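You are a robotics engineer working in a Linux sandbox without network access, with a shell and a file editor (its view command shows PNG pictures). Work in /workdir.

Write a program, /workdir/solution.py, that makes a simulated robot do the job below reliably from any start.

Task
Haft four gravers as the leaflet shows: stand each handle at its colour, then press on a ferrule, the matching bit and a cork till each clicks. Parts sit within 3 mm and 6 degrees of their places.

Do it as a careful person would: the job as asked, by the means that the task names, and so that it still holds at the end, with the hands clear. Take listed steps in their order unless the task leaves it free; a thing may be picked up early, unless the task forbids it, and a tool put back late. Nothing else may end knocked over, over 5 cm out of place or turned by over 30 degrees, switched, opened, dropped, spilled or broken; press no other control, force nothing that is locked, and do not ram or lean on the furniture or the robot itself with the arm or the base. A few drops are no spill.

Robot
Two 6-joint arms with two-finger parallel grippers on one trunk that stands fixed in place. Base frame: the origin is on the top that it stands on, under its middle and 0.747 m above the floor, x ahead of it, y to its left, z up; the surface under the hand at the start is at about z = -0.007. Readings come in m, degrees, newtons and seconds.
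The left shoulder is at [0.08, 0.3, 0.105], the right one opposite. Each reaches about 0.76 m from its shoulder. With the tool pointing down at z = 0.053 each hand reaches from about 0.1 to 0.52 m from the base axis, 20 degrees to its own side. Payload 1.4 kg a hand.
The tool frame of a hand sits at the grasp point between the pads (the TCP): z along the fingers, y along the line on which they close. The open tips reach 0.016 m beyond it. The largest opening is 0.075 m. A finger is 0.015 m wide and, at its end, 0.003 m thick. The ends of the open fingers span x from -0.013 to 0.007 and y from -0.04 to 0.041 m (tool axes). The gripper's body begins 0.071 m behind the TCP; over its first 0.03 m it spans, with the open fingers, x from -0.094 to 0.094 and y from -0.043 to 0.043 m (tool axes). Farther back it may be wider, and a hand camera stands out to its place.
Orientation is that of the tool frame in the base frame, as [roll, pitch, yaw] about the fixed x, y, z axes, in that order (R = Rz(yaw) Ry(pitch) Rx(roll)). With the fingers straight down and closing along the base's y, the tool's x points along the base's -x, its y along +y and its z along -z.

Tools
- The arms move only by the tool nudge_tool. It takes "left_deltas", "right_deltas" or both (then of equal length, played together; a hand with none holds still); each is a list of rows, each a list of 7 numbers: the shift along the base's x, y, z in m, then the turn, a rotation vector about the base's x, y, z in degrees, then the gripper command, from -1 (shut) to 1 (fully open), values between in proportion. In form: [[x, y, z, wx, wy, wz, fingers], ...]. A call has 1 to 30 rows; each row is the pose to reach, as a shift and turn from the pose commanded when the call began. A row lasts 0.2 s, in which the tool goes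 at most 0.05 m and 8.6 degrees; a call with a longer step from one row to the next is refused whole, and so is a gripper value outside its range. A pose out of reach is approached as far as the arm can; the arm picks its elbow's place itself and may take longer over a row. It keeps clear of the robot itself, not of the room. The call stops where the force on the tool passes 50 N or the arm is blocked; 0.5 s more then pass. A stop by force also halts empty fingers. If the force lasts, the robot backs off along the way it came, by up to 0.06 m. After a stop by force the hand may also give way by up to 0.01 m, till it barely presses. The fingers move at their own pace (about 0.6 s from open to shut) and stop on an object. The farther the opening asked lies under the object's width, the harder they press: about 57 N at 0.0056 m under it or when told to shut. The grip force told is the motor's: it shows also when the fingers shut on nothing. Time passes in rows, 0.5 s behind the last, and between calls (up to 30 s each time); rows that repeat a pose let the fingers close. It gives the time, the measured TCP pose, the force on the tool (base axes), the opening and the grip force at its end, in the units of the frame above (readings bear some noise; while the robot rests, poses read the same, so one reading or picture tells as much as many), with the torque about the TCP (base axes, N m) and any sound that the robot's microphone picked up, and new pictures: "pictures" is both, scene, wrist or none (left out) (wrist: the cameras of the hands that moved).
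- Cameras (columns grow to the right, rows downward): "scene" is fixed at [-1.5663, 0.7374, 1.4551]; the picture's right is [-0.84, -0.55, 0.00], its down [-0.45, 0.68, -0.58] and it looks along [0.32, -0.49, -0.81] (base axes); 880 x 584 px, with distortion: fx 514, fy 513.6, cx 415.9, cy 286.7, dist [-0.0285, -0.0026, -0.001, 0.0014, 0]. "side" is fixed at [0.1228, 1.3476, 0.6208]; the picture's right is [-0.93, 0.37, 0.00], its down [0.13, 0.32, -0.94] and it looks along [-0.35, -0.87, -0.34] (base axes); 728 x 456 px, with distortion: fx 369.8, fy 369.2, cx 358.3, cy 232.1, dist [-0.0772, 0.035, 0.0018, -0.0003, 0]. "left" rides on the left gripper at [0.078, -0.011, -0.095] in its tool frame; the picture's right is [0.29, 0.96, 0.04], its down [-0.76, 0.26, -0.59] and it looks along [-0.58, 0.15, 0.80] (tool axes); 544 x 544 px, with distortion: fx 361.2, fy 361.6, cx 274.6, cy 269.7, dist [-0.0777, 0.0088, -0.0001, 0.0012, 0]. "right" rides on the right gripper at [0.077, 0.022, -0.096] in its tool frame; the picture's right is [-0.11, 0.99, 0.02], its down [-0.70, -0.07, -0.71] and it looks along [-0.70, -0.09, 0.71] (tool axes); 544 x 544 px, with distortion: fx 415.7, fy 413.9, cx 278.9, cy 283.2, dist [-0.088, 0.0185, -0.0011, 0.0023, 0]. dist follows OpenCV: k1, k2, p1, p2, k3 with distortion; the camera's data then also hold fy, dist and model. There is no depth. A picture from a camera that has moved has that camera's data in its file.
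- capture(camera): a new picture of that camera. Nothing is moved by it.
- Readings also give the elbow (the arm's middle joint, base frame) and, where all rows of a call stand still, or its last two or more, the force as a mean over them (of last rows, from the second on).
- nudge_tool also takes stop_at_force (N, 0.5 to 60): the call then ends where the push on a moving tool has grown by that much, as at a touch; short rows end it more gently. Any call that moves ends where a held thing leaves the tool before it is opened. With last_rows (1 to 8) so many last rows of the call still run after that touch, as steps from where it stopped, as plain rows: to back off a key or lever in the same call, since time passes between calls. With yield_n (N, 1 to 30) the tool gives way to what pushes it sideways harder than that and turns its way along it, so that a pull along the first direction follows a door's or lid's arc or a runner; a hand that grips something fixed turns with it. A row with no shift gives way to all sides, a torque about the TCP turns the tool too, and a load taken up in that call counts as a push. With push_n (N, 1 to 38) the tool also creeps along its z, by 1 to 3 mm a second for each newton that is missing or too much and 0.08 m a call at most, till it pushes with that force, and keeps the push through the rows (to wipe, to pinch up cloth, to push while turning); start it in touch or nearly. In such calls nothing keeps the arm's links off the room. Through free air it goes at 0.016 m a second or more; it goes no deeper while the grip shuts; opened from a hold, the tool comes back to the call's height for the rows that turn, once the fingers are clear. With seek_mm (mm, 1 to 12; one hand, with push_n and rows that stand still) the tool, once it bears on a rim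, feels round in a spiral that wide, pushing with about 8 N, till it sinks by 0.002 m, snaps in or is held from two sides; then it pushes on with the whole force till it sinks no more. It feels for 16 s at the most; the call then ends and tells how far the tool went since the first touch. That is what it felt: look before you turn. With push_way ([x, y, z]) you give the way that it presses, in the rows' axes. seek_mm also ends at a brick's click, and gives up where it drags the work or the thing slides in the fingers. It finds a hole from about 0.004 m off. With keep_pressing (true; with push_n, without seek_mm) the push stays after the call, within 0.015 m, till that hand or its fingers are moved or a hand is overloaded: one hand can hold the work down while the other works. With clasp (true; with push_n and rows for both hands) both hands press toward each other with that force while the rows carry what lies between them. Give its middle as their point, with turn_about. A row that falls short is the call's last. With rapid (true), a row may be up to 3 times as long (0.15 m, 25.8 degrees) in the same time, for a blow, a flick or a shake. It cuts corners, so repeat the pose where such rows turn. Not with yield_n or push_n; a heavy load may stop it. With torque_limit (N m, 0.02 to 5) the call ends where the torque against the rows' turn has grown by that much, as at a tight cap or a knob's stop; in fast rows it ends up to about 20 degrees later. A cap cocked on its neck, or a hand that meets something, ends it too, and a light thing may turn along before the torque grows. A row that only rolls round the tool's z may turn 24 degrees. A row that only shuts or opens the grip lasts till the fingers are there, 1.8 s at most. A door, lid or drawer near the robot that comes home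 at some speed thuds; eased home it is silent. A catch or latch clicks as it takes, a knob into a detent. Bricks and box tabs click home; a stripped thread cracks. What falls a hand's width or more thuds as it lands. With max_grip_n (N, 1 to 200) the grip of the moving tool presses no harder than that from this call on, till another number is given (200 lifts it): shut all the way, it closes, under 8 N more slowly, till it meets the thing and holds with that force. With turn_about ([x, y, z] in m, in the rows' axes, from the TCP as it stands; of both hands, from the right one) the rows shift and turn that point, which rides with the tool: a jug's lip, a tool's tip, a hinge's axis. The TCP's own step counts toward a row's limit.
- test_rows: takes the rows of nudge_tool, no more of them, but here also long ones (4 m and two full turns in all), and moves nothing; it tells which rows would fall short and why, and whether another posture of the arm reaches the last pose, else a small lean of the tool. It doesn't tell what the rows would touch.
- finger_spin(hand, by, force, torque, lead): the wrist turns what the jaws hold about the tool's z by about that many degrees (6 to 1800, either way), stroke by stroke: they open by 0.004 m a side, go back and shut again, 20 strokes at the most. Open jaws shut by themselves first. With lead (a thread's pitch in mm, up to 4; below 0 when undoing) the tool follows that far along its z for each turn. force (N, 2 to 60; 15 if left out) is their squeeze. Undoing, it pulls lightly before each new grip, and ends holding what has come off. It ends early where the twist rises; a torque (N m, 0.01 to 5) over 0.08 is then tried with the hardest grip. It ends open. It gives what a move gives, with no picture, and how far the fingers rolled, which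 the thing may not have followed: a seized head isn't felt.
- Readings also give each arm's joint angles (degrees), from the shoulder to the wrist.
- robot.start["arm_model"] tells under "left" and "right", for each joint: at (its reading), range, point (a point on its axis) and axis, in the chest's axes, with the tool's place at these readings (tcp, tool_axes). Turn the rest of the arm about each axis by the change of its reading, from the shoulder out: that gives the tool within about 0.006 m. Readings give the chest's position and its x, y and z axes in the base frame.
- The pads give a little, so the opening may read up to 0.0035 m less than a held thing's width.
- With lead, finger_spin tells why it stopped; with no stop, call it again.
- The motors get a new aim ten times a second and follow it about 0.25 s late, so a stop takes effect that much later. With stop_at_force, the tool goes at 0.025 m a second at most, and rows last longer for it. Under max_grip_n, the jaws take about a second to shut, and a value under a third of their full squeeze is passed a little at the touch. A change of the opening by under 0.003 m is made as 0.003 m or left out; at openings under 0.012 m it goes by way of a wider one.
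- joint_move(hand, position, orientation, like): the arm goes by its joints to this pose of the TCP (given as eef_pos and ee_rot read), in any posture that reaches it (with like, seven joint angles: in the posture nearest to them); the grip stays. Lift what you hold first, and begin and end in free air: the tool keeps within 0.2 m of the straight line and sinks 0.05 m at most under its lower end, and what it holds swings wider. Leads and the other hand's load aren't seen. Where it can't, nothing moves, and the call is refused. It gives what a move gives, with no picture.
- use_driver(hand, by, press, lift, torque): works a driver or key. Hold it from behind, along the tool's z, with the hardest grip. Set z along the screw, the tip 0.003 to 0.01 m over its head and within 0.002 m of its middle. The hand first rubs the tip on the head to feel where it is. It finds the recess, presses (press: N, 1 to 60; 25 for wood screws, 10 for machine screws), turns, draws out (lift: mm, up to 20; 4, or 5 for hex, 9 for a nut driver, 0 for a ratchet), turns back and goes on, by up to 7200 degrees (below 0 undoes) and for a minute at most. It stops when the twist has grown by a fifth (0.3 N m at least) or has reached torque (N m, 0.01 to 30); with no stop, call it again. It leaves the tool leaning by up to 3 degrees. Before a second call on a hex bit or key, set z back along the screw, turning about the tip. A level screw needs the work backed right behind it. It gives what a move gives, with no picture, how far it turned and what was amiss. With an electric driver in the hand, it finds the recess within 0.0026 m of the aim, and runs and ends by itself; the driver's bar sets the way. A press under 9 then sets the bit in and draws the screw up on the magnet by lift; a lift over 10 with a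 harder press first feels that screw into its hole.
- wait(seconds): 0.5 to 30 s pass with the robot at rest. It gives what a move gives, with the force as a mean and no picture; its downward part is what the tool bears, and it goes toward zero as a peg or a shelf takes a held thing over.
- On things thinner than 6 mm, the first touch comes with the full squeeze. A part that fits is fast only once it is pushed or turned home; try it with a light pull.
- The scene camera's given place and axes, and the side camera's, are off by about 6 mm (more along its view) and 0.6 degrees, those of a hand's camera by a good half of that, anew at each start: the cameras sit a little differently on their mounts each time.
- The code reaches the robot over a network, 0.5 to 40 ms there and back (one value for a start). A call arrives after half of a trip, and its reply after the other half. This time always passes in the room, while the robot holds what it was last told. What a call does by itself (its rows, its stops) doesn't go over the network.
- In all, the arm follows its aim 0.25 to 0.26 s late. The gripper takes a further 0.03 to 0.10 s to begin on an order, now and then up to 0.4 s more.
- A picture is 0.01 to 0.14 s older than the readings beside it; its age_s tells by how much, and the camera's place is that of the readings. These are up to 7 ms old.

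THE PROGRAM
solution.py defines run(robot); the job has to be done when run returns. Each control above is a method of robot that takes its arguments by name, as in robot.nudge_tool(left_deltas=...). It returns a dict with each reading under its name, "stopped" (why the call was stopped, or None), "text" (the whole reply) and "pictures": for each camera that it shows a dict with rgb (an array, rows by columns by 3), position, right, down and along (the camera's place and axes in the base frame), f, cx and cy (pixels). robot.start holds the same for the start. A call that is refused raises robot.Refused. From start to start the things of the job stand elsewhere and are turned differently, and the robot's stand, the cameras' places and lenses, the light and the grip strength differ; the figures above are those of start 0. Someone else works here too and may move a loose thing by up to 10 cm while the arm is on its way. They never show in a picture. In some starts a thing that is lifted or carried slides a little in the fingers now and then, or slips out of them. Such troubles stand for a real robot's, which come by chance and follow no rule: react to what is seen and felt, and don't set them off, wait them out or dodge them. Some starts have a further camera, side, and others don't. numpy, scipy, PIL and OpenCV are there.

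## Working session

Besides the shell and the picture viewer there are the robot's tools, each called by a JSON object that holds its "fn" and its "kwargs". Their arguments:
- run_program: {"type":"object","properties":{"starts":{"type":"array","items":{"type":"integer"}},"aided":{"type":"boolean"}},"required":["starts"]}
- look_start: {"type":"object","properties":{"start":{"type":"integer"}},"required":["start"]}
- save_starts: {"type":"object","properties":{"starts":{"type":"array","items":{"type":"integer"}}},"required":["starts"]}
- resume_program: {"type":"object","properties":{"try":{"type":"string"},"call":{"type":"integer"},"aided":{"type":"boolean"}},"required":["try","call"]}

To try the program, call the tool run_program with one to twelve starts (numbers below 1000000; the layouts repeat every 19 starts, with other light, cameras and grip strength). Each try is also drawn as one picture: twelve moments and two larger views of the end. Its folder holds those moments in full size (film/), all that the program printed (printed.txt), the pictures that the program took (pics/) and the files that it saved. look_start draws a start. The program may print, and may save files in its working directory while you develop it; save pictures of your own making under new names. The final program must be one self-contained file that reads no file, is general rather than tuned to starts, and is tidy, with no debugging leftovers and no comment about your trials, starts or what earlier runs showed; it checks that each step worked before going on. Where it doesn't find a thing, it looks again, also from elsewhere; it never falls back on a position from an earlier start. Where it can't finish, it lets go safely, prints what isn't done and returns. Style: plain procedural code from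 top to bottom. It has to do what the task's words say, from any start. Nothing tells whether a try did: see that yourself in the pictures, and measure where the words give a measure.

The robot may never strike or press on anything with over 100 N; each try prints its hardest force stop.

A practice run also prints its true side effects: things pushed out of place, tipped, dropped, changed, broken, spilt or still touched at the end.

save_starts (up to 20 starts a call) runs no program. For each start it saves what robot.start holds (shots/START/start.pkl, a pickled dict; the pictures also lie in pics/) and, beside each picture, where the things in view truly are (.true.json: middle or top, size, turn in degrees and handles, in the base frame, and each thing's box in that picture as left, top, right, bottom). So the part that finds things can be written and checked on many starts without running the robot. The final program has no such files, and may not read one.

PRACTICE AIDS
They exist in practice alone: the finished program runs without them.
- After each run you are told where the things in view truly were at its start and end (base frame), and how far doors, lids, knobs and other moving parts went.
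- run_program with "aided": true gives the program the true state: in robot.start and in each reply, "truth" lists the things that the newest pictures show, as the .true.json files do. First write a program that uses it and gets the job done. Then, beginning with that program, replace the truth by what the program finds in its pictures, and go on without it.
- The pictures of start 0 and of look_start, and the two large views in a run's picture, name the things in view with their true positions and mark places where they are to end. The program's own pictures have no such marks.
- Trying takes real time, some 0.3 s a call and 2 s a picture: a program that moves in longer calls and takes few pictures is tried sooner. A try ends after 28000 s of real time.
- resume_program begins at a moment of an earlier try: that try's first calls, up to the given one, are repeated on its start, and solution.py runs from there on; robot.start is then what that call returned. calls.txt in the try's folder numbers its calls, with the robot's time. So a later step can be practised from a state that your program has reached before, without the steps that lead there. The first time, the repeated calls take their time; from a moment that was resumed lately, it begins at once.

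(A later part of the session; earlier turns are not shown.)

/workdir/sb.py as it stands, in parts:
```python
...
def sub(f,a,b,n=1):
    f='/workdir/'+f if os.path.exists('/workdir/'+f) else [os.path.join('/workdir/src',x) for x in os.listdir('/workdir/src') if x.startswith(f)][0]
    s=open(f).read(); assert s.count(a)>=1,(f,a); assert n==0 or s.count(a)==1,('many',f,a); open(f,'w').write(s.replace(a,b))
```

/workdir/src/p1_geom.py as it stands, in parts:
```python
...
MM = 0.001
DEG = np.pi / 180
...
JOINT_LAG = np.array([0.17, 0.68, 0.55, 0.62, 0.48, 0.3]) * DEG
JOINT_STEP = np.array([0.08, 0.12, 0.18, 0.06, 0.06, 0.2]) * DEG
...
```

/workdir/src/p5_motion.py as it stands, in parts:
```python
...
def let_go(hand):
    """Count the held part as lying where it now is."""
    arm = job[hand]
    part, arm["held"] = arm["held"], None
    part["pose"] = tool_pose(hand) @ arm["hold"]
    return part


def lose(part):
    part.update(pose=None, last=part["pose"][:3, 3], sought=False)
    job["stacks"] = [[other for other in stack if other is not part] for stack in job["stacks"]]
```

```bash
cd /workdir && cat src/p6_plan.py; cat mk.sh; cat sb.py; cat st.py
```

```text
# ---------------------------------------------------------------- keeping clear

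def hand_spheres(hand):
    """Spheres that fill the shut gripper: centre, radius, and the side to which each moves as it opens."""
    rows = []
    for z in np.array([14.7, 10, 4, -3, -11, -21, -33, -46, -56]) * MM:
        radius = np.interp(z, FINGER_Z, FINGER_THICK) / 2
        back, front = np.interp(z, FINGER_Z, FINGER_BACK) + radius, FINGER_FRONT - radius
        for x in np.linspace(back, front, 2 + int((front - back) / (5 * MM + radius))):
            rows += [(x, side * radius, z, radius, side) for side in (1, -1)]
    rows += [(x, y, -0.078, 0.018, 0) for x in np.linspace(-0.08, -0.009, 4) for y in (-0.027, 0, 0.027)]
    rows += [(-WRIST_TO_TCP[0], 0, z, 0.032, 0) for z in (-0.11, -0.145, -0.18)]
    lens = carry(job[hand]["mount"], -0.01 * UP)
    rows += [(*point, 0.012, 0) for point in np.linspace((-0.01, 0, -0.125), lens, 6)[:-1]]
    return np.array(rows + [(*lens, 0.02, 0)])


def arm_spheres(hand, tools, openings):
    """Centres of the spheres that fill the hand and its arm, their radii, and the room each should have."""
    spheres = hand_spheres(hand)
    local = spheres[:, :3] + np.multiply.outer(openings, spheres[:, 4:] * [0, 0.5, 0])
    _, points, directions = arm_chain(hand, joints_for(hand, tools))
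    elbow, bend, wrist = np.moveaxis(points[..., 2:5, :], -2, 0)
    links = ([elbow + share * (bend - elbow) for share in np.linspace(0, 1, 7)] + [(bend + wrist) / 2]
             + [wrist + out * SIDE[hand] * directions[..., 4, :] for out in (0.035, 0.07)])
    radii = np.r_[spheres[:, 3], np.full(len(links), 0.036)]
    margins = np.r_[np.minimum(3 * MM + 0.13 * (FINGER_Z[-1] - spheres[:, 2]), 15 * MM), np.full(len(links), 25 * MM)]
    return np.concatenate([carry(tools, local), np.stack(links, -2)], -2), radii, margins


def obstacles(hand, *left_out):
    other = OTHER[hand]
    centres, radii, _ = arm_spheres(other, tool_pose(other), job[other]["width"])
    idle = [(frame(centre), (radius + 0.02) * UP, radius + 0.02) for centre, radius in zip(centres, radii) if not 2 * MM < radius < 15 * MM]
    return fixed_solids() + other_solids(job[hand]["held"], *left_out) + idle + [(frame(UP), (1 - HEADROOM) * UP, 2)]


def clearance(hand, tools, solids):
    """How far the arm and what it holds stay from the solids at each of these poses, up to TRAVEL_ROOM."""
    arm = job[hand]
    centres, radii, margins = arm_spheres(hand, tools, np.full(len(tools), max(arm["width"], arm["opening"])))
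    radii = radii + 0.3 * margins
    if arm["held"]:
        load = carry(arm["hold"], wall_points(arm["held"]["kind"])[::3])
        centres, radii = np.concatenate([centres, carry(tools, load)], 1), np.r_[radii, np.zeros(len(load))]
    return np.minimum((distances(solids, centres, TRAVEL_ROOM + radii.max()) - radii).min(1), TRAVEL_ROOM)


def route(hand, goal):
    """Legs of a short and roomy way to the joint readings `goal`: each leg's end and its least clearance."""
    ends, solids = np.array([job[hand]["joints"], goal]), obstacles(hand)
    lift, back = (values[:, None] for values in combinations([0.03, 0.06, 0.1, 0.15], [0, 0.05]))
    tools = true_tool(hand, ends)
    random = np.random.default_rng(0)
    stops = [joints_for(hand, shifted(tool, lift * UP - back * tool[:3, 2])) for tool in tools]
    stops.append(ends[0] + random.uniform(-0.1, 1.1, (24, 6)) * (ends[1] - ends[0]) - random.random((24, 6)) * [0, 0.6, 0.3, 0.3, 0, 0])
    stops = np.vstack([ends, np.clip(np.vstack(stops), JOINT_LOW + 3 * DEG, JOINT_HIGH - 3 * DEG)])
    costs = np.linalg.norm((stops[:, None] - stops) * JOINT_LEVER, axis=2) + 0.03
    least, rooms = min(5 * MM, clearance(hand, tools, solids).min() - 1.5 * MM), {}
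    while True:
        totals, onward = dijkstra(costs, indices=1, return_predecessors=True)
        if np.isinf(totals[0]):
            return []
        legs = [(0, onward[0])]
        while legs[-1][1] != 1:
            legs.append((legs[-1][1], onward[legs[-1][1]]))
        if all(leg in rooms for leg in legs):
            return [(stops[leg[1]], rooms[leg]) for leg in legs]
        for a, b in [leg for leg in legs if leg not in rooms]:
            room = clearance(hand, true_tool(hand, np.linspace(stops[a], stops[b], int(costs[a, b] / 0.01))), solids)
            rooms[a, b] = rooms[b, a] = room.min()
            costs[a, b] = costs[b, a] = costs[a, b] * (1 + 40 * np.mean((1 - room / TRAVEL_ROOM) ** 2)) if room.min() > least else np.inf


def travel(hand, goal):
    """Go round all that is in the way to the joint readings `goal`."""
    path = [job[hand]["joints"]]
    for end, room in route(hand, goal):
        path += list(paced(hand, [path[-1], end], np.interp(room, [5 * MM, 20 * MM], [15 * MM, 36 * MM])))
    return len(path) > 1 and follow(hand, path[1:])


def is_parked(hand):
    return np.abs(job[hand]["joints"] - PARKED).max() < 5 * DEG


def take_turn(hand):
    """Send the other arm out of the way."""
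    return is_parked(OTHER[hand]) or travel(OTHER[hand], PARKED)


def rise(hand, height):
    """Draw the fingers off what lies between them by this much, or by as much as the arm can."""
    tool = tool_pose(hand)
    poses = shifted(tool, np.linspace(1, 0.1, 10)[:, None] * height * way_out(tool))
    return any(reach(hand, pose, 14 * MM) for pose in poses[joint_room(joints_for(hand, poses)) > 1.5 * DEG][:1])


# ---------------------------------------------------------------- choosing how to hold a part
# A hold is the part's pose in the tool frame. A stance is the tool's pose for a hold at some place.

def way_out(tools):
    """The direction nearest to straight up in which the pads can slide."""
    return unit(UP - tools[..., 2:3, 1] * tools[..., :3, 1])


def grip_on(kind, hold):
    """The width between the fingers, and the length along which the pads bear on the part."""
    if abs(hold[1, 2]) > 0.7:
        return length_of(kind), 8 * MM
    heights, radii = np.array(SHAPES[kind]["wall"], float).T
    along = np.arange(0.25, heights[-1], 0.5)
    radii = np.interp(along, heights, radii) * job["mm"]
    x, _, z = point_on(kind, hold, along[:, None]).T
    outside = np.max([z - FINGER_Z[-1], x - FINGER_FRONT, np.interp(z, FINGER_Z, FINGER_BACK) - x], 0)
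    widest = radii[outside < 2.5 * MM].max(initial=0)
    return 2 * widest, 0.5 * job["mm"] * ((outside < 0) & (x > -7 * MM) & (z > -16 * MM) & (radii > widest - 0.3 * MM)).sum()


def holds_for(kind, rough=False):
    """The sound holds on a kind of part, and if asked the rough ones, which will do for moving it."""
    shape = SHAPES[kind]
    slants = np.arange(-84, 90, 12) if kind == "ferrule" else np.arange(-168, 181, 12)
    heights = np.r_[shape["grips"], np.arange(6, shape["wall"][-1][0] * rough, 8)]
    holds = [frame(point - point_on(kind, frame(0 * UP, axes.T), height), axes.T)
             for axes in tool_axes(0, slants * DEG) for height in heights for point in PAD_POINTS]
    if not shape["band"]:
        holds += [frame(point, axes_along([0, side, 0])) for side in (1, -1) for point in (END_POINTS if rough else END_POINTS[:1])]
    return np.array([hold for hold in holds if grip_on(kind, hold)[1] > 4.5 * MM])


def grip_costs(kind, holds):
    return np.array([8 * MM / max(grip_on(kind, hold)[1], 2 * MM) for hold in holds]) ** 2


def hover_height(kind, holds, tools):
    """How far the tool has to rise for the fingertips to be well over the part."""
    poses = tools @ holds
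    top = poses[..., 2, 3] + np.abs(poses[..., 2, 2]) * length_of(kind) / 2
    return np.maximum(top - carry(tools, FINGER_TIP)[..., 2] + 16 * MM, 36 * MM)


def pressing_costs(hand, kind, joints, tools, foot):
    """What makes a stance bad for fitting a part: a wrist that gives, a poor aim, no sight of the board or the foot."""
    slopes = jacobian(hand, joints, foot)[:, :3]
    give = -SHAPES[kind]["press"] * slopes[:, 2] / JOINT_STIFFNESS
    steering = np.linalg.svd(unit(np.swapaxes(slopes[:, :, [1, 3, 4]], 1, 2)), compute_uv=False)[:, -1]
    cameras = tools @ job[hand]["mount"]
    gaze, sight = np.arccos(-cameras[:, 2, 2]), unit(foot - cameras[:, :3, 3])
    blind = (sight[:, 2] < -np.cos(16 * DEG)) | ((sight * cameras[:, :3, 2]).sum(1) < np.cos(34 * DEG))
    return (np.where((joint_room(joints + give) > 0) & (np.abs(tools[:, 2, 1]) < 0.5), 0, np.inf) + (give ** 2).sum(1) / (14 * DEG) ** 2
            + (0.3 / steering) ** 2 + np.clip((gaze - 60 * DEG) / (20 * DEG), 0, 2) + 2 * blind)


def crowding(hand, tools, openings, solids):
    """The cost of how near the fingertips and the rest of the arm come to the solids; endless if too near."""
    centres, radii, margins = arm_spheres(hand, tools, openings)
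    lack = margins + radii - distances(solids, centres, (radii + margins).max())
    tight, tips = np.maximum(lack / margins, 0), margins < 4 * MM
    costs = 2 * tight[:, tips].max(1) ** 2 + 5 * tight[:, ~tips].max(1) ** 2 + np.maximum(lack[:, tips].max(1) / (8 * MM) + 0.5, 0) ** 2
    return np.where(tight.max(1) < 0.72, costs, np.inf)


def stances(hand, kind, pose, holds, solids, fitting=False):
    """For each hold, the cost, the tool's pose and the opening of the best stance with the part at `pose`."""
    spins = turn(np.arange(24)[:, None] * 15 * DEG * UP)
    if kind == "ferrule":
        spins = np.vstack([spins, spins * [1, -1, -1]])
    tools = frame(pose[:3, 3], axes_along(pose[:3, 2]) @ spins) @ np.linalg.inv(holds)[:, None]
    hovers = shifted(tools, (0.04 if fitting else hover_height(kind, holds[:, None], tools)[..., None]) * way_out(tools))
    joints = joints_for(hand, tools)
    room = np.minimum(joint_room(joints), joint_room(joints_for(hand, hovers)))
    good = (room > 2.5 * DEG) & (tools[..., 2, 2] < 0.3) & (np.abs(tools[..., 2, 1]) < 0.75)
    costs = np.full(good.shape, np.inf)
    openings = np.zeros(good.shape) + [[grip_on(kind, hold)[0]] for hold in holds]
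    costs[good] = crowding(hand, tools[good], openings[good], solids)
    good = np.isfinite(costs)
    opened = np.array([np.maximum(costs[good], crowding(hand, tools[good], openings[good] + spare, solids)) + 0.8 * number
                       for number, spare in enumerate(SPARE_OPENINGS)])
    openings[good] += np.array(SPARE_OPENINGS)[opened.argmin(0)]
    eyes = carry(hovers[good], job[hand]["mount"][:3, 3])
    costs[good] = (np.maximum(opened.min(0), crowding(hand, hovers[good], openings[good], solids))
                   + 1.5 * np.maximum(1 - room[good] / (15 * DEG), 0) ** 2
                   + 2 * hidden_by(solids, eyes, pose[:3, 3] + 15 * MM * fitting * UP)
                   + 4 * tools[good, 2, 1] ** 2 + 0.12 * ((joints[good] - PARKED)[:, [0, 4, 5]] ** 2).sum(1))
    if fitting:
        costs[good] += pressing_costs(hand, kind, joints[good], tools[good], point_on(kind, pose, 0))
    for failed in job["failures"]:
        costs += 1.5 * (np.linalg.norm((tools - failed) * [1, 1, 1, 15], axis=(2, 3)) < 0.7)
    best = np.arange(len(holds)), costs.argmin(1)
    return costs[best], tools[best], openings[best]


def level_of(kind):
    return list(SHAPES).index(kind)


def sockets_for(part):
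    """The sockets whose gravers still lack a part like this."""
    return [index for index, stack in enumerate(job["stacks"])
            if len(stack) <= level_of(part["kind"]) and part["colour"] in (None, job["sockets"][index])]


def later_obstacles(hand, part, level):
    """The obstacles as they will stand when so many kinds of parts are fitted."""
    earlier = list(SHAPES)[:level]
    seated = [solid for kind in earlier for index in range(4) for solid in part_solids(kind, seat_pose(kind, index))]
    return obstacles(hand, part, *[other for other in job["parts"] if other["kind"] in earlier]) + seated


def seating_costs(part, holds):
    """For each hand and hold, the cost of fitting the part to a graver."""
    kind, costs = part["kind"], {}
    for hand in SIDE:
        solids = later_obstacles(hand, part, level_of(kind))
        each = [stances(hand, kind, seat_pose(kind, index), holds, solids, True)[0] for index in sockets_for(part)]
        costs[hand] = grip_costs(kind, holds) + np.min(each, 0)
    return costs


def cheapest_pick(part, pose, holds, onward, level=0):
    """The best way to pick the part up from `pose`, given what each hand's holds cost from there on."""
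    plans = [dict(cost=np.inf)]
    for hand, later in onward.items():
        usable = np.isfinite(later)
        if usable.any():
            costs, tools, openings = stances(hand, part["kind"], pose, holds[usable], later_obstacles(hand, part, level))
            costs = costs + later[usable]
            plans.append(dict(cost=costs.min(), hand=hand, part=part, tool=tools[costs.argmin()], opening=openings[costs.argmin()]))
    return min(plans, key=lambda plan: plan["cost"])


def standing_on(kind, spot, axis):
    axes = axes_along(axis)
    return frame(spot - (wall_points(kind) @ axes[2]).min() * UP, axes)


def rests_for(part):
    """Poses in which to let go of the part over free felt, each with the cost of going on from where it settles."""
    kind, holds = part["kind"], holds_for(part["kind"])
    seating = seating_costs(part, holds)
    x, y = combinations(np.linspace(-72, 72, 7), np.linspace(-150, 200, 15))
    spots = carry(job["board"], np.c_[x, y, 0 * x] * job["mm"])
    room = distances(fixed_solids()[2:] + other_solids(part), spots + 8 * MM * UP, 0.06) - 0.08 * np.abs(x + 30) * MM
    elevations = [0, 25, -25, 90] + {"ferrule": [58], "cork": [-90]}.get(kind, [])
    rests = []
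    for region in (y < -60, np.abs(y) <= 60, y > 60):
        spot, onward = spots[region][room[region].argmax()], {}
        for elevation, azimuth in zip(*combinations(elevations, np.arange(8) * 45 * DEG)):
            if abs(elevation) < 90 or azimuth == 0:
                level = np.array([np.cos(azimuth), np.sin(azimuth), 0])
                axis = np.cos(elevation * DEG) * level + np.sin(elevation * DEG) * UP
                settled = tuple(level if abs(elevation) < 45 else np.sign(elevation) * UP)
                if settled not in onward:
                    onward[settled] = cheapest_pick(part, standing_on(kind, spot, settled), holds, seating, level_of(kind))["cost"]
                risk = 3 * np.linalg.norm(axis - settled) + 6 * (kind == "bit" and elevation == 90)
                rests.append((standing_on(kind, spot + MM * UP, axis), REGRIP_COST + risk + min(onward[settled], 4 * REGRIP_COST)))
    return rests


def plan_regrip(part):
    """How to pick the part up so as to put it down where it can be held better."""
    kind, rests = part["kind"], rests_for(part)
    for rough in (False, True):
        holds, onward = holds_for(kind, rough), {}
        for hand in SIDE:
            solids = obstacles(hand, part)
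            usable = np.isfinite(stances(hand, kind, part["pose"], holds, solids)[0])
            onward[hand] = np.where(usable, grip_costs(kind, holds), np.inf)
            if usable.any():
                onward[hand][usable] += np.min([stances(hand, kind, pose, holds[usable], solids)[0] + cost for pose, cost in rests], 0)
        plan = cheapest_pick(part, part["pose"], holds, onward)
        if np.isfinite(plan["cost"]):
            break
    return plan


def bare_pick_cost(part, level=0):
    holds = holds_for(part["kind"])
    return cheapest_pick(part, part["pose"], holds, dict.fromkeys(SIDE, grip_costs(part["kind"], holds)), level)["cost"]


def plan_ahead(kind):
    """How to move a part out of a place that will be hard to get at once this kind is fitted, if there is one."""
    for part in loose_parts():
        if level_of(part["kind"]) > level_of(kind) and part["foreseen"] != kind and kind != "ferrule":
            part["foreseen"], bearable = kind, min(bare_pick_cost(part), 4 * REGRIP_COST) + 3
            if all(bare_pick_cost(part, level) > bearable for level in (level_of(kind) + 1, level_of(part["kind"]))):
                plan = plan_regrip(part)
                if np.isfinite(plan["cost"]):
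                    return plan
    return None


def neighbours(part, pose, radius):
    """The other loose parts that are within this level distance of the pose, the nearest first."""
    apart = [(np.linalg.norm((other["pose"] - pose)[:2, 3]), other) for other in loose_parts() if other is not part]
    return [other for distance, other in sorted(apart, key=lambda entry: entry[0]) if distance < radius]


def choose_pick(parts):
    """Which of these parts of one kind is easiest to fit next, and how to pick it up."""
    holds = holds_for(parts[0]["kind"])
    seating = {name: seating_costs(part, holds) for name, part in {name_of(part): part for part in parts}.items()}
    plans = [cheapest_pick(part, part["pose"], holds, seating[name_of(part)]) for part in parts]
    if min(plan["cost"] for plan in plans) > 2 * REGRIP_COST:
        plans.append(plan_regrip(min(parts, key=bare_pick_cost)))
    for other in neighbours(parts[0], parts[0]["pose"], 0.07):
        if np.isinf(min(plan["cost"] for plan in plans)):
            plans.append(plan_regrip(other))
    return min(plans, key=lambda plan: plan["cost"])


def choose_goal(hand, may_fit):
    """Where the held part is to go: the socket (None for a rest on the felt), the stance, and the opening to let go."""
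    part, holds, solids = job[hand]["held"], job[hand]["hold"][None], obstacles(hand)
    goals = []
    for index in sockets_for(part) if may_fit else []:
        seat = seat_pose(part["kind"], index)
        if len(job["stacks"][index]) == level_of(part["kind"]) and not neighbours(part, seat, 6 * MM):
            costs, tools, openings = stances(hand, part["kind"], seat, holds, solids, True)
            goals.append(dict(cost=costs[0], index=index, tool=tools[0], opening=openings[0]))
    if not any(goal["cost"] < 1.5 * REGRIP_COST for goal in goals):
        for pose, onward in rests_for(part):
            costs, tools, openings = stances(hand, part["kind"], pose, holds, solids)
            goals.append(dict(cost=costs[0] + onward, index=None, tool=tools[0], opening=openings[0]))
    return min(reversed(goals), key=lambda goal: goal["cost"])
cd /workdir; if [ "$1" = final ]; then cat src/p*.py > solution.py; else cat src/p*.py dev.py > solution.py; fi; python -m pyflakes solution.py 2>/dev/null | grep -v "redefinition of unused '_'" ; python -c "import ast;ast.parse(open('solution.py').read())"; wc -l solution.py
import os
def sub(f,a,b,n=1):
    f='/workdir/'+f if os.path.exists('/workdir/'+f) else [os.path.join('/workdir/src',x) for x in os.listdir('/workdir/src') if x.startswith(f)][0]
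    s=open(f).read(); assert s.count(a)>=1,(f,a); assert n==0 or s.count(a)==1,('many',f,a); open(f,'w').write(s.replace(a,b))
import sys,glob,re
for d in sorted(glob.glob('/workdir/runs/%s_*'%sys.argv[1]),key=lambda d:int(d.split('start')[-1])):
    try: T=open(d+'/say.txt').read()
    except: print(d,'no log'); continue
    c=lambda k:T.count(k); end=[l for l in T.split('\n') if ' END ' in l]
    jam={}; kind=''
    for l in T.split('\n'):
        m=re.search(r' PICK (?:\w+ )?(handle|ferrule|bit|cork)',l)
        if m: kind=m[1][0]
        if ' JAM ' in l: jam[kind]=jam.get(kind,0)+1
    print(d.split('start')[-1].rjust(6),end[0] if end else '-',' '.join('%s:%d'%(n,c(k)) for n,k in (('CRASH','CRASH'),('REFUSED','REFUSED'),('hole','HOLE'),('pickfail','PICK FAILED'),('lose','LOSE'),('down','goal None'),('early','EARLY'),('thud','thud'),('slip','left the tool'),('stop','stopped in'),('oor','out of reach'),('noroute','NO ROUTE'),('noplan','NO PLAN'),('reachf','REACH FAILED'),('hlost','HOLDER LOST')) if c(k)),'jam',jam)
```

```bash
cd /workdir && cp -r src bak/src_g && cat > /tmp/e.py <<'E'
from sb import sub
sub('p5','''    way = np.sign(aims[-1] - path[-1] - arm["bias"])
    short = (arm["aim"] - arm["joints"] - arm["bias"]) * way - arm["lag"]
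    short = np.clip(short, -JOINT_LAG, JOINT_LAG) * (np.abs(arm["joints"] - before) > 0.2 * DEG)
    arm["lag"] = np.clip(arm["lag"] + 0.12 * short, 0.3 * JOINT_LAG, 3 * JOINT_LAG)
    arm["bias"] = arm["bias"] + 0.12 * short * way
    return True
''','''    asked, moved = np.abs(path - before).max(0) > JOINT_STEP, arm["joints"] - before
    way = np.sign(np.where(asked, aims[-1] - path[-1] - arm["bias"], moved))
    short = (arm["aim"] - arm["joints"] - arm["bias"]) * way - arm["lag"]
    short = np.clip(short, -JOINT_LAG, JOINT_LAG) * (np.abs(moved) > 0.2 * DEG)
    arm.update(lag=np.clip(arm["lag"] + 0.12 * short, 0.3 * JOINT_LAG, 3 * JOINT_LAG),
               bias=arm["bias"] + 0.07 * short * way, aim=arm["aim"] - 0.07 * short * way)
    return True
''')
sub('p5','''        stopped = reply["stopped"] or "out of reach" in reply["text"]
        slipped = arm["held"] and arm["width"] < 2 * MM
        arm["caught"] |= "left the tool" in str(reply["stopped"])
        if stopped:
            arm["aim"] = joints + arm["bias"]
        if slipped:
            lose(let_go(hand))
        if stopped or slipped:
            return False
''','''        arm["caught"] |= "left the tool" in str(reply["stopped"])
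        slipped = arm["held"] and arm["width"] < 2 * MM
        if slipped:
            lose(let_go(hand))
        if slipped or reply["stopped"] or "out of reach" in reply["text"]:
            return False
''')
sub('p5','''        arm.update(joints=joints, aim=steps[first - 1 + len(rows)], width=reply[hand + "_width"],
''','''        arm.update(joints=joints, aim=joints if reply["stopped"] else steps[first - 1 + len(rows)], width=reply[hand + "_width"],
''')
E
python /tmp/e.py 2>&1 || PYTHONPATH=/workdir python /tmp/e.py; sed -n 20,80p src/p5_motion.py; cat dev.py
```

```text
def send(hand, aims, **options):
    """Play a row for each joint aim. Tells whether all were played, and nothing slipped out of the fingers."""
    arm = job[hand]
    grip = float(np.clip(2 * arm["opening"] / FULL_OPENING - 1, -1, 1))
    steps = [arm["aim"]]
    for aim in aims:
        twist = twist_between(*arm_chain(hand, [steps[-1], aim])[0])
        count = max(np.linalg.norm(twist[:3]) / 0.048, np.linalg.norm(twist[3:]) / (8.2 * DEG))
        steps += list(np.linspace(steps[-1], aim, 2 + int(count))[1:])
    for first in range(1, len(steps), 30):
        start, *poses = arm_chain(hand, steps[first - 1:first + 30])[0]
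        rows = [(twist_between(start, pose) / np.repeat([1, DEG], 3)).tolist() + [grip] for pose in poses]
        try:
            reply = job["reply"] = job["robot"].nudge_tool(**{hand + "_deltas": rows}, **options)
        except job["robot"].Refused:
            return False
        joints = solve_joints(hand, read_tool(reply, hand))
        arm.update(joints=joints, aim=joints if reply["stopped"] else steps[first - 1 + len(rows)], width=reply[hand + "_width"],
                   way=np.clip(arm["way"] + (joints - arm["joints"]) / (0.15 * DEG), -1, 1))
        job["clicks"] += "snap" in str(reply.get("heard"))
        arm["caught"] |= "left the tool" in str(reply["stopped"])
        slipped = arm["held"] and arm["width"] < 2 * MM
        if slipped:
            lose(let_go(hand))
        if slipped or reply["stopped"] or "out of reach" in reply["text"]:
            return False
    return True


def lead_along(hand, path):
    """Aims that make the joints follow `path` in spite of their friction."""
    arm = job[hand]
    pending = np.clip(arm["aim"] - arm["joints"] - arm["bias"], -1.5 * arm["lag"], 1.5 * arm["lag"])
    if np.abs(path[-1] - arm["joints"]).max() > 1.5 * DEG:
        pending *= 0
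    lead, last, aims = np.zeros(6), arm["joints"], []
    for joints in path:
        way = np.sign(joints - last) * (np.abs(joints - last) > JOINT_STEP)
        lead = np.where(way, way * np.maximum(arm["lag"], way * pending), lead)
        last = np.where(way, joints, last)
        aims.append(np.where(lead, joints, last) + arm["bias"] + lead)
    return aims


def follow(hand, path, **options):
    """Go through free air along a path of joint readings, and learn the joints' friction from where it ends."""
    arm = job[hand]
    before, aims = arm["joints"], lead_along(hand, path)
    if not send(hand, aims + aims[-1:], **options):
        return False
    asked, moved = np.abs(path - before).max(0) > JOINT_STEP, arm["joints"] - before
    way = np.sign(np.where(asked, aims[-1] - path[-1] - arm["bias"], moved))
    short = (arm["aim"] - arm["joints"] - arm["bias"]) * way - arm["lag"]
    short = np.clip(short, -JOINT_LAG, JOINT_LAG) * (np.abs(moved) > 0.2 * DEG)
    arm.update(lag=np.clip(arm["lag"] + 0.12 * short, 0.3 * JOINT_LAG, 3 * JOINT_LAG),
               bias=arm["bias"] + 0.07 * short * way, aim=arm["aim"] - 0.07 * short * way)
    return True


def tool_pose(hand):

# ---- dev only
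import pickle,time,traceback
np.set_printoptions(precision=1,suppress=True,linewidth=220)
LOG=[]; SNAP={}; FITS=[]
def say(*a): print(len(LOG)-1,*a,file=open('say.txt','a'))
def slim(r):
    d=dict(r); d['pictures']={c:{k:v for k,v in p.items() if k!='rgb'} for c,p in r['pictures'].items()}; return d
class Spy:
    def __init__(s,r): s.r=r; s.start=r.start; s.Refused=r.Refused; LOG.append(slim(r.start))
    def nudge_tool(s,**k):
        try: r=s.r.nudge_tool(**k)
        except s.Refused as e: say('REFUSED',e); raise
        d=slim(r); d['args']=k; d['before']={h:{n:np.copy(job[h][n]) for n in('aim','joints','bias','lag','way')} for h in SIDE}; LOG.append(d)
        x=[l for l in r['text'].split('\n') if not l.startswith(('left_','right_','chest','time_s','left joints','right joints','truth'))]
        if x: say('   !!',[l[:110] for l in x])
        return r
def snap(tag):
    J={k:v for k,v in job.items() if k not in('robot','reply')}
    for h in SIDE: J[h]={k:v for k,v in job[h].items() if k!='view'}
    SNAP[len(LOG)-1,tag]=pickle.dumps(J)
def wrap(name):
    def deco(f):
        old=globals()[name]; globals()[name]=lambda *a,**k: f(old,*a,**k)
    return deco
def onboard(p): return (carry(np.linalg.inv(job['board']),p)*1000).round().astype(int)
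def desc(tool,hold):
    z=tool[:3,2]; return 'phi %.0f z(%.0f,%.0f) y%.1f'%(np.arctan2(-hold[0,2],-hold[2,2])/DEG,np.arctan2(z[1],z[0])/DEG,np.arccos(-z[2])/DEG,hold[1,2])
def tw(a,b): t=twist_between(a,b); return np.r_[t[:3]*1000,t[3:]/DEG]
@wrap('fit_part')
def _(old,part,pose,cov,views):
    f=old(part,pose,cov,views); FITS.append((part,pose,f)); del FITS[:-40]
    import sys; c=sys._getframe(2).f_code.co_name
    if c in('measure_loose','top_of','find_on_gravers'): say('   fit',c,name_of(part),f['found'],f['sought'],tw(pose,f['pose']))
    if c=='look' and f['sought']>45 and f['share']<.4: say('   weak',name_of(part),onboard(pose[:3,3]),f['found'],f['sought'])
    return f
FIX=[]
@wrap('fix_on')
def _(old,view,name,*a):
    f=old(view,name,*a); FIX.append('%s %d/%d'%(name[0],f['found'],f['sought'])); return f
@wrap('look')
def _(old,h):
    snap('look'); FIX.clear(); H=job['holder']; v=old(h); say('  look',h[0],*FIX,'res',tw(tool_pose(h),v['tool'])[:3],'H',tw(H,job['holder'])[[0,1,5]],'' if job['holder_known'] else 'HOLDER LOST'); return v
@wrap('measure_hold')
def _(old,h,v):
    b=job[h]['hold']; FITS.clear(); old(h,v); say('   hold',['%d/%d'%(f['found'],f['sought']) for _,_,f in FITS[::2]],tw(b,job[h]['hold']),'%.1f'%job[h]['held']['hole'] if job[h]['held']['kind']=='cork' else '')
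@wrap('lose')
def _(old,p): say('LOSE',name_of(p),onboard(p['pose'][:3,3])); old(p)
@wrap('calibrate')
def _(old,V):
    ok=old(V); say('calibrated',ok,job['board'][:3,3]*1000,'%.1f'%(job['mm']*483000),''.join('01'[v['located']] for v in V),job['sockets'],tw(job['board'],job['holder'])[[0,1,5]],onboard(job['leaflet'][:3,3]) if ok else ''); return ok
@wrap('find_parts')
def _(old,V,*a):
    M=missing_parts(); t=time.process_time(); snap('find'); SNAP[len(LOG)-1,'views']=pickle.dumps([{k:x for k,x in v.items() if k!='image'} for v in V]); old(V,*a)
    for p in M:
        if p['pose'] is not None: say('  found',name_of(p),onboard(p['pose'][:3,3]),(p['pose'][:3,3]*1000).round(),p['pose'][:3,2],'%.1f'%p['hole'] if p['kind']=='cork' else '')
    say(' find',len(V),'views %.0fs'%(time.process_time()-t),'missing',[name_of(p) for p in missing_parts()])
@wrap('photograph')
def _(old,h): v=old(h); v['i']=len(LOG)-1; return v
@wrap('search')
def _(old,*a): say('SEARCH',[name_of(p) for p in missing_parts()],job['holder_known']); return old(*a)
@wrap('find_hole')
def _(old,c):
    b=c['hole']; P=c['pose']; old(c)
    if b!=c['hole']: say('HOLE %.1f -> %.1f'%(b,c['hole']),'lost' if c['pose'] is None else 'flipped' if c['pose'][:3,2]@P[:3,2]<0 else '')
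@wrap('plan_ahead')
def _(old,k):
    snap('plan'); job['t0']=time.process_time(); p=old(k)
    if p: say('EARLY')
    return p
@wrap('choose_pick')
def _(old,P):
    p=old(P)
    if np.isinf(p['cost']): say('NO PLAN',[(name_of(q),onboard(q['pose'][:3,3])) for q in P])
    return p
@wrap('pick_up')
def _(old,plan):
    p=plan['part']; h=plan['hand']; hold=np.linalg.inv(plan['tool'])@p['pose']
    say('PICK',name_of(p),onboard(p['pose'][:3,3]),h,'cost %.1f'%plan['cost'],desc(plan['tool'],hold),np.array(grip_on(p['kind'],hold))*1000,'t',job['reply']['time_s'],'plan %.0fs'%(time.process_time()-job['t0']))
    ok=old(plan); say(' picked' if ok else ' PICK FAILED',job[h]['width'],tw(hold,job[h]['hold']) if ok else ''); return ok
@wrap('choose_goal')
def _(old,h,m):
    snap('goal'); g=old(h,m); say(' goal',g['index'],'cost %.1f'%g['cost'],desc(g['tool'],job[h]['hold'])); return g
@wrap('route')
def _(old,h,q):
    r=old(h,q)
    if not r or min(x for _,x in r)<.005: snap('route'); say('  route' if r else '  NO ROUTE',h[0],[int(x*1000) for _,x in r],(q/DEG).tolist() if not r else '')
    return r
@wrap('reach')
def _(old,h,*a):
    ok=old(h,*a)
    if not ok: say('  REACH FAILED',job[h]['joints']/DEG)
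    return ok
TR=[]
def note(h,tag):
    if TR:
        d=(carry(tool_pose(h),TR[0][0])-TR[0][1])*1000; TR.append('%s:(%.1f %.1f %.1f|%.0f)'%(tag,*d,job['reply'][h+'_ft_force'][2]))
@wrap('trim')
def _(old,h,*a): r=old(h,*a); note(h,'trim'); return r
@wrap('push')
def _(old,h,pt,f,*a):
    if len(TR)==2: note(h,'low')
    r=old(h,pt,f,*a); note(h,'%.0f%s'%(f,'*'*('heard' in job['reply']))); return r
FORCE_TAMP=False
@wrap('press')
def _(old,h,l,m,d,f):
    held=job[h]['held']
    TR[:]=[(l,m)]; tilt=(tool_pose(h)@job[h]['hold'])[:2,2]/DEG; r=old(h,l,m,d,0 if held and FORCE_TAMP else f); say(' TAMP' if not held else ' HOME' if '*' in ''.join(TR[1:]) or (f==0 and r>d-.003) else ' JAM','tilt',tilt,*TR[1:]); TR.clear(); return r
@wrap('run')
def _(old,robot):
    try: old(Spy(robot))
    except Exception: print(traceback.format_exc()[-200:]); say('CRASH',traceback.format_exc())
    finally:
        snap('end'); say('END',LOG[-1]['time_s'],[len(s) for s in job['stacks']],'cpu %.0f'%time.process_time()); pickle.dump((LOG,SNAP),open('log.pkl','wb'))
```

```bash
cd /workdir && cat > /tmp/e.py <<'E'
from sb import sub
sub('p5','''aim=joints if reply["stopped"] else steps[first - 1 + len(rows)], width''','''aim=steps[first - 1 + len(rows)], width''')
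sub('p5','''        slipped = arm["held"] and arm["width"] < 2 * MM
        if slipped:
''','''        slipped = arm["held"] and arm["width"] < 2 * MM
        if reply["stopped"]:
            arm.update(aim=joints, bias=np.zeros(6))
        if slipped:
''')
E
PYTHONPATH=/workdir python /tmp/e.py; sh mk.sh; cat src/p2_vision.py src/p3_model.py
```

```text
2025 solution.py


# ---------------------------------------------------------------- pictures

def read_tool(reply, hand):
    return frame(reply[hand + "_eef_pos"], Rotation.from_euler("xyz", reply[hand + "_ee_rot"], degrees=True).as_matrix())


def make_view(reply, hand):
    picture = reply["pictures"][hand]
    return dict(hand=hand, image=np.asarray(picture["rgb"], np.float32), width=reply[hand + "_width"],
                focal=np.array([picture["f"], picture.get("fy", picture["f"])]),
                centre=np.array([picture["cx"], picture["cy"]]), dist=np.array(picture.get("dist", np.zeros(5))))


def project(view, points):
    local = (points - view["camera"][:3, 3]) @ view["camera"][:3, :3]
    depth = np.maximum(local[..., 2], 1e-4)
    x, y = np.clip(local[..., 0] / depth, -1.3, 1.3), np.clip(local[..., 1] / depth, -1.3, 1.3)
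    r2 = x * x + y * y
    k1, k2, p1, p2 = view["dist"][:4]
    radial = 1 + k1 * np.minimum(r2, 1.6) + k2 * np.minimum(r2, 1.6) ** 2
    bent = np.stack([x * radial + 2 * p1 * x * y + p2 * (r2 + 2 * x * x),
                     y * radial + p1 * (r2 + 2 * y * y) + 2 * p2 * x * y], -1)
    return bent * view["focal"] + view["centre"]


def sample(image, pixels):
    flat = np.asarray(pixels, np.float32).reshape(-1, 2)
    padded = np.zeros((len(flat) // 512 + 1, 512, 2), np.float32)
    padded.reshape(-1, 2)[:len(flat)] = flat
    values = cv2.remap(image, padded, None, cv2.INTER_LINEAR, borderMode=cv2.BORDER_REPLICATE)
    return values.reshape((-1,) + image.shape[2:])[:len(flat)].reshape(pixels.shape[:-1] + image.shape[2:])


def in_picture(view, pixels, border=3):
    return ((pixels > border) & (pixels < np.array(view["image"].shape[1::-1]) - 1 - border)).all(-1)


def behind_fingers(view, points, margin=0.7 * MM):
    """Which points the gripper hides from its own camera."""
    mount = job[view["hand"]]["mount"]
    eye = mount[:3, 3]
    ray = (points - view["camera"][:3, 3]) @ view["camera"][:3, :3] @ mount[:3, :3].T + 1e-9
    half = view["width"] / 2
    hidden = np.zeros(points.shape[:-1], bool)
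    for axis, plane in ((0, FINGER_FRONT), (1, half), (1, -half)):
        share = (plane - eye[axis]) / ray[..., axis]
        x, y, z = np.moveaxis(eye + share[..., None] * ray, -1, 0)
        outward = np.abs(y) - half
        blade = ((z < FINGER_Z[-1] + margin) & (x < FINGER_FRONT + margin)
                 & (x > np.interp(z, FINGER_Z, FINGER_BACK) - margin)
                 & (outward > -margin) & (outward < np.interp(z, FINGER_Z, FINGER_THICK) + margin))
        hidden |= (share > 0) & (share < 1) & (blade | ((z < FINGER_Z[0]) & (x < FINGER_FRONT + margin)))
    return hidden


def in_sight(view, points):
    return in_picture(view, project(view, points)) & ~behind_fingers(view, points)


# ---------------------------------------------------------------- edge models
# An edge model has a row for each point: place, direction along the edge, direction across it,
# and the weights of the colour step across it (all zero for a step of any kind).

def edge_rows(place, along, across, step=(0, 0, 0)):
    return np.hstack(np.broadcast_arrays(place, along, across, step)).astype(float)


def carry_edges(pose, edges):
    axes = pose[:3, :3].T
    return np.c_[carry(pose, edges[:, :3]), edges[:, 3:6] @ axes, edges[:, 6:9] @ axes, edges[:, 9:]]


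def line_edges(start, end, across, step, spacing):
    start, end = np.array(start, float), np.array(end, float)
    count = max(1, round(np.linalg.norm(end - start) / spacing))
    return edge_rows(start + (np.arange(count)[:, None] + 0.5) / count * (end - start), unit(end - start), across, step)


def rectangle_edges(xs, ys, z, step, spacing):
    corners = np.array([(xs[0], ys[0], z), (xs[1], ys[0], z), (xs[1], ys[1], z), (xs[0], ys[1], z)])
    return [line_edges(a, b, unit(np.cross(b - a, UP)), step, spacing)
            for a, b in zip(corners, np.roll(corners, -1, 0))]


def circle_edges(centre, radius, count, step=(0, 0, 0), across=None):
    angle = (np.arange(count) + 0.4) * 2 * np.pi / count
    radial = np.c_[np.cos(angle), np.sin(angle), 0 * angle]
    return edge_rows(centre + radius * radial, np.cross(UP, radial), radial if across is None else across, step)


def scaled_edges(pose, rows):
    edges = np.vstack(rows)
    edges[:, :3] *= job["mm"]
    return carry_edges(pose, edges)


def board_edges():
    both = np.array([-1, 1])
    rows = rectangle_edges(both * FELT_HALF[0], both * FELT_HALF[1], 0, (3, -3, 0), 5)
    rows += rectangle_edges(both * BOARD_HALF[0], both * BOARD_HALF[1], -RIM_DROP, (-2, -2, -1), 11)
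    rows += rectangle_edges(both * RACK_HALF_X, RACK_Y, RACK_TOP, (-2, 0, 0), 8)
    rows += rectangle_edges(both * RACK_HALF_X, RACK_Y, 0, (-3, 3, 0), 8)
    return scaled_edges(job["board"], rows)


def holder_edges(pose):
    both = np.array([-1, 1])
    rows = rectangle_edges(HOLDER_X, both * HOLDER_HALF_Y, HOLDER_TOP, (-2, 0, -1), 5)
    for index, colour in enumerate(job["sockets"]):
        y = socket_y(index)
        rows += rectangle_edges((HOLDER_X[0], TAB_X), y + both * TAB_HALF_Y, HOLDER_TOP, LEAVING[colour], 4.5)[:3]
        if not job["stacks"][index]:
            rows.append(circle_edges([SOCKET_X, y, HOLDER_TOP], SOCKET_RADIUS, 24, (1.2, 1.2, 1.2)))
    return scaled_edges(pose, rows)


def leaflet_edges(pose):
    return carry_edges(pose, np.vstack(rectangle_edges((0, LEAFLET_LENGTH), (-LEAFLET_HALF, LEAFLET_HALF), 0, (0, -1, -2), 8 * MM)))


def finger_edges(width):
    rows = []
    for side in (1, -1):
        outline = (FINGER_OUTLINE * MM + [0, width / 2, 0]) * [1, side, 1]
        acrosses = [(0, side, 0), (0, side, 0), (0, 0, 1), (0, -side, 0), (0, -side, 0)]
        for start, end, across in zip(outline, outline[1:], acrosses):
            spacing = min(1.5 * MM, np.linalg.norm(end - start) / 6)
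            rows.append(line_edges(start, end, across, (1.5, 1, 0.3), spacing))
    return np.vstack(rows)


def part_edges(part, pose, eye):
    """The outline and the circles of a turned part that can be seen from `eye`."""
    shape = SHAPES[part["kind"]]
    heights, radii = np.array(shape["wall"], float).T
    foot = frame(point_on(part["kind"], pose, 0), pose[:3, :3])
    eye = carry(np.linalg.inv(foot), eye) / job["mm"]
    rows = [circle_edges(z * UP, r, int(10 + 2.6 * r)) for z, r in shape["rims"]]
    if shape["bore"]:
        rows.append(circle_edges(shape["bore"][0] * UP, shape["bore"][1], 20, (1, 1, 1)))
    for z, way in zip(shape["band"] or (), (-UP, UP)):
        r = np.interp(z, heights, radii)
        rows.append(circle_edges(z * UP, r, int(16 + 2.6 * r), LEAVING[part["colour"]], way))
    # The shine on a lying bit makes false edges, so the outline of its band counts more.
    low, high = shape["band"] if part["kind"] == "bit" and pose[2, 2] < 0.9 else (0, 0)
    z = np.r_[np.arange(0.9, heights[-1] - 0.5, 1.5), np.arange(low + 0.3, high, 0.5)]
    r = np.interp(z, heights, radii)
    slope = (np.interp(z + 0.4, heights, radii) - np.interp(z - 0.4, heights, radii)) / 0.8
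    cosine = (r + slope * (eye[2] - z)) / (np.hypot(eye[0], eye[1]) + 1e-9)
    z, r, slope, cosine = (a[(np.abs(cosine) < 1) & (np.abs(slope) < 1), None] for a in (z, r, slope, cosine))
    for side in (1, -1):
        angle = np.arctan2(eye[1], eye[0]) + side * np.arccos(cosine)
        radial = np.c_[np.cos(angle), np.sin(angle), 0 * angle]
        steps = ((low < z) & (z < high)) * LEAVING[part["colour"]]
        rows.append(edge_rows(r * radial + z * UP, unit(slope * radial + UP), radial, steps))
    edges = np.vstack(rows)
    way = edges[:, None, :3] + unit(eye - edges[:, None, :3]) * np.geomspace(0.6, 80, 22)[:, None]
    off_axis = np.hypot(way[..., 0], way[..., 1])
    solid = (way[..., 2] > 0.1) & (way[..., 2] < heights[-1] - 0.5) & (off_axis < np.interp(way[..., 2], heights, radii) - 0.2)
    if part["kind"] == "handle":
        solid &= way[..., 2] < shape["bore"][0] - 0.1
    return scaled_edges(foot, [edges[~solid.any(1)]])


# ---------------------------------------------------------------- fitting edge models to pictures

def edge_pixels(view, edges):
    """Where the edge points lie in the picture, and the unit normals across them."""
    pixels = project(view, edges[:, :3])
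    along = unit(project(view, edges[:, :3] + 1e-4 * edges[:, 3:6]) - pixels)
    normals = along[:, ::-1] * [-1, 1]
    across = project(view, edges[:, :3] + 1e-4 * edges[:, 6:9]) - pixels
    return pixels, normals * np.where((normals * across).sum(1) < 0, -1, 1)[:, None]


def edge_hits(view, pixels, normals, steps, reach):
    """Offsets and strengths of the best colour steps found along each normal."""
    offsets = np.arange(-reach - 3, reach + 4)
    line = pixels[:, None] + offsets[:, None] * normals[:, None]
    sideways = normals[:, None, ::-1] * [-1, 1]
    profile = np.mean([sample(view["image"], line + k * sideways) for k in (-1.2, 0, 1.2)], 0)
    slope = np.linalg.norm(profile[:, 3:-1] - profile[:, 1:-3], axis=2)
    change = np.log(profile[:, 5:-1] + 12) - np.log(profile[:, 1:-5] + 12)
    strength = np.where(steps.any(1)[:, None], (change * steps[:, None]).sum(2), 2.2 * np.linalg.norm(change, axis=2))
    before, here, after = slope[:, :-2], slope[:, 1:-1], slope[:, 2:]
    strength *= (here >= before) & (here > after) & (here > 5) & (strength > 0.3) & in_picture(view, line[:, 3:-3], 2)
    offsets = offsets[3:-3] + 0.5 * (before - after) / np.minimum(before - 2 * here + after, -1e-6)
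    best = np.argsort(-strength, axis=1)[:, :2 + min(4, reach // 4)]
    strength, offsets = np.take_along_axis(strength, best, 1), np.take_along_axis(offsets, best, 1)
    return np.where(strength > 0, offsets, 999), np.minimum(strength, 1)


def settle_twists(twists, slopes, offsets, strength, prior, so_far, sigmas):
    """Robust least squares from several first guesses; gives the best twist, its information and misfits."""
    for sigma in sigmas:
        weight = strength / (1 + ((offsets - (twists @ slopes.T)[..., None]) / sigma) ** 2) ** 2
        chosen = offsets[np.arange(len(offsets)), weight.argmax(2)]
        weighted = slopes.T * weight.max(2)[:, None] / (2 * sigma) ** 2
        information = weighted @ slopes + prior
        twists = np.linalg.solve(information, weighted @ chosen[..., None] - (prior @ so_far)[:, None])[..., 0]
    misfit = chosen - twists @ slopes.T
    total = twists + so_far
    best = np.argmax((weight.max(2) / (1 + (misfit / (2 * sigma)) ** 2)).sum(1) - 0.3 * (total @ prior * total).sum(1))
    return twists[best], information[best], misfit[best]


def fit_edges(pose, covariance, sightings, sign=1):
    """Refine `pose` so that the (view, edge model) pairs of sightings(pose) lie on edges of the pictures.

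    With sign -1 the pose is that of the camera. Gives the pose, its covariance, and how many
    edge points were found and how many were looked for.
    """
    prior = np.zeros((7, 7))
    prior[:6, :6], prior[6, 6] = np.linalg.inv(covariance), 0.25 ** -2
    total, fitted = np.zeros(7), pose
    for reach, sigmas in ((None, None), (6, (2.5, 1.8, 1.2, 0.8)), (3, (0.8, 0.6, 0.5))):
        looks = []
        for view, edges in sightings(fitted):
            edges = edges[in_picture(view, project(view, edges[:, :3]))]
            pixels, normals = edge_pixels(view, edges)
            shift = np.stack([((project(view, edges[:, :3] + 1e-5 * way) - pixels) * normals).sum(1) / 1e-5
                              for way in np.eye(3)], 1) * sign
            slopes = np.c_[shift, np.cross(edges[:, :3] - fitted[:3, 3], shift), np.ones(len(edges))]
            looks.append((view, pixels + total[6] * normals, normals, edges[:, 9:], slopes))
        slopes = np.vstack([look[4] for look in looks] + [np.zeros((0, 7))])
        if len(slopes) < 12:
            return dict(pose=pose, covariance=covariance, found=0, sought=len(slopes), share=0.0)
        twists = np.zeros((1, 7))
        first = reach is None
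        if first:
            twists = np.random.default_rng(0).normal(size=(1500, 7)) @ np.linalg.cholesky(np.linalg.inv(prior)).T
            twists[0] = 0
            reach = int(np.clip(2.5 * np.percentile((twists[:200] @ slopes.T).std(0), 85) + 2, 4, 60))
            sigmas = np.geomspace(max(1.2, reach / 7), max(0.8, reach / 30), 7)
        offsets, strength = map(np.vstack, zip(*(edge_hits(*look[:4], reach) for look in looks)))
        if first:
            grid = np.arange(-reach, reach + 1)
            table = (strength[..., None] / (1 + ((offsets[..., None] - grid) / sigmas[0]) ** 2)).max(1)
            cells = np.clip(np.rint(twists @ slopes.T).astype(int) + reach, 0, 2 * reach)
            votes = table[np.arange(len(table)), cells].sum(1)
            twists = twists[np.r_[0, np.argsort(-votes)[:14]]]
        twist, information, misfit = settle_twists(twists, slopes, offsets, strength, prior, total, sigmas)
        total += twist
        fitted = nudged(pose, total[:6])
    found = int((np.abs(misfit) < 1).sum())
    return dict(pose=fitted, covariance=np.linalg.inv(information)[:6, :6], found=found, sought=len(misfit),
                share=found / len(misfit))


def visible_edges(view, edges, solids):
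    edges = edges[in_sight(view, edges[:, :3])]
    return view, edges[~hidden_by(solids, view["camera"][:3, 3], edges[:, :3])]


def fit_part(part, pose, covariance, views):
    solids = fixed_solids()[1:] + other_solids(part)
    fit = fit_edges(pose, covariance, lambda at: [
        visible_edges(view, part_edges(part, at, view["camera"][:3, 3]), solids) for view in views])
    return dict(fit, share=fit["share"] / SHAPES[part["kind"]]["sharp"])


def fit_mount(mount, views):
    """Where the camera truly sits in the tool frame, from the fingers' outline."""
    covariance = turned_spread(spread([4 * MM, 4 * MM, 8 * MM], 0.4 * DEG), mount[:3, :3])
    return fit_edges(mount, covariance,
                     lambda at: [(dict(view, camera=at), finger_edges(view["width"])) for view in views], -1)


# ---------------------------------------------------------------- where the hands truly are
# An arm's errors have a row each for the twist of its foot, the twist of its tool, and the joints'
# offsets, sag, play under gravity and play against the last motion. job["doubt"] is the covariance
# of the twist of the thing that is adrift (first the board, later the holder), the size factor,
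# the newest picture's own stray twist and both arms' errors.

def twist_frame(twist, pivot):
    axes = turn(twist[..., 3:])
    return frame(twist[..., :3] + pivot - axes @ pivot, axes)


def joint_errors(hand, joints, way, errors):
    pose, points, directions = arm_chain(hand, joints)
    places = np.concatenate([points[..., 2:5, :], carry(pose, [-0.03, 0, -0.1])[..., None, :]], -2)
    masses = np.triu(np.ones((6, 4)), -2) * ARM_MASSES
    levers = masses @ places - masses.sum(1)[:, None] * points
    torques = (np.cross(levers, -9.8 * UP) * directions).sum(-1)
    return errors[..., 2, :] + errors[..., 3, :] * torques + errors[..., 4, :] * np.tanh(torques / 0.05) + errors[..., 5, :] * way


def true_tool(hand, joints, way=0, errors=None):
    errors = job[hand]["errors"] if errors is None else errors
    pose = arm_chain(hand, joints + joint_errors(hand, joints, way, errors))[0]
    return twist_frame(errors[..., 0, :], ARM_FOOT * [1, SIDE[hand], 1]) @ pose @ twist_frame(errors[..., 1, :], -0.1 * UP)


def joints_for(hand, pose):
    """The joint readings at which the tool truly is at `pose`."""
    errors = job[hand]["errors"]
    bare = (np.linalg.inv(twist_frame(errors[0], ARM_FOOT * [1, SIDE[hand], 1])) @ pose
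            @ np.linalg.inv(twist_frame(errors[1], -0.1 * UP)))
    bent = solve_joints(hand, bare)
    return bent - joint_errors(hand, bent - errors[2], 0, errors)


def arm_doubt(*hands):
    """The doubt about these arms before any picture."""
    return np.diag(np.r_[np.zeros(13), np.ravel([ERROR_SPREAD * (hand in hands) for hand in SIDE])] ** 2)


def doubt_anew(first, covariance):
    span = slice(first, first + len(covariance))
    job["doubt"][span], job["doubt"][:, span] = 0, 0
    job["doubt"][span, span] = covariance


def move_fixture(name, pose):
    for stack in job["stacks"]:
        for part in stack:
            part["pose"] = pose @ np.linalg.inv(job[name]) @ part["pose"]
    job[name] = pose


def expected_camera(view, name):
    """The camera's pose by the arm's readings, and how all that is in doubt moves it against the named thing."""
    hand = view["hand"]
    errors = job[hand]["errors"]
    trials = errors + 1e-5 * np.eye(errors.size + 1, errors.size, -1).reshape((-1,) + errors.shape)
    cameras = true_tool(hand, view["joints"], view["way"], trials) @ job[hand]["mount"]
    turns = Rotation.from_matrix(cameras[1:, :3, :3] @ cameras[0, :3, :3].T).as_rotvec()
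    by_arm = np.c_[cameras[1:, :3, 3] - cameras[0, :3, 3], turns].T / 1e-5
    lever = cameras[0, :3, 3] - job[name][:3, 3]
    by_thing = -np.eye(6, 7)
    by_thing[:3, 3:] = np.c_[np.cross(lever, np.eye(3)).T, -lever]
    slopes = np.c_[by_thing * (name == job["adrift"]), np.eye(6), by_arm * (hand == "left"), by_arm * (hand == "right")]
    return nudged(cameras[0], view["stray"]), slopes


def fix_on(view, name, edges, solids, least):
    """Set the view's camera by the edges of the board or the holder, and correct all that is in doubt by it."""
    view["camera"], slopes = expected_camera(view, name)
    edges = edges[~hidden_by(solids, view["camera"][:3, 3], edges[:, :3])]
    covariance = slopes @ job["doubt"] @ slopes.T
    fit = fit_edges(view["camera"], covariance, lambda at: [visible_edges(dict(view, camera=at), edges, [])], -1)
    if fit["found"] >= least and fit["share"] > LEAST_SHARE:
        gain = job["doubt"] @ slopes.T @ np.linalg.inv(covariance)
        change = gain @ twist_between(view["camera"], fit["pose"])
        doubt = job["doubt"] - gain @ (covariance - fit["covariance"]) @ gain.T
        job["doubt"] = (doubt + doubt.T) / 2
        if job["adrift"]:
            move_fixture(job["adrift"], nudged(job[job["adrift"]], change[:6]))
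            job["mm"] *= 1 + change[6]
        for hand, errors in zip(SIDE, change[13:].reshape(2, 6, 6)):
            job[hand]["errors"] += errors
        view["stray"] = view["stray"] + change[7:13]
        view.update(camera=expected_camera(view, name)[0], located=True, found=fit["found"])
    return fit


def locate(view, solids=(), least=30):
    """Tells whether the board shows well enough in the view to fix its camera.

    If it is found only farther off than was thought possible, the arm's errors are learnt anew.
    """
    edges, solids = board_edges(), [rack_solid(), *solids]
    view.update(stray=np.zeros(6), located=False)
    doubt_anew(7, spread(0.4 * MM, 0.1 * DEG))
    if fix_on(view, "board", edges, solids, least)["sought"] > 75 and not view["located"]:
        before = job["doubt"]
        job["doubt"] = before + 0.1 * arm_doubt(view["hand"])
        doubt_anew(7, spread(2 * MM, 0.6 * DEG))
        fix_on(view, "board", edges, solids, max(least, 70))
        if not view["located"]:
            job["doubt"] = before
    return view["located"]
```

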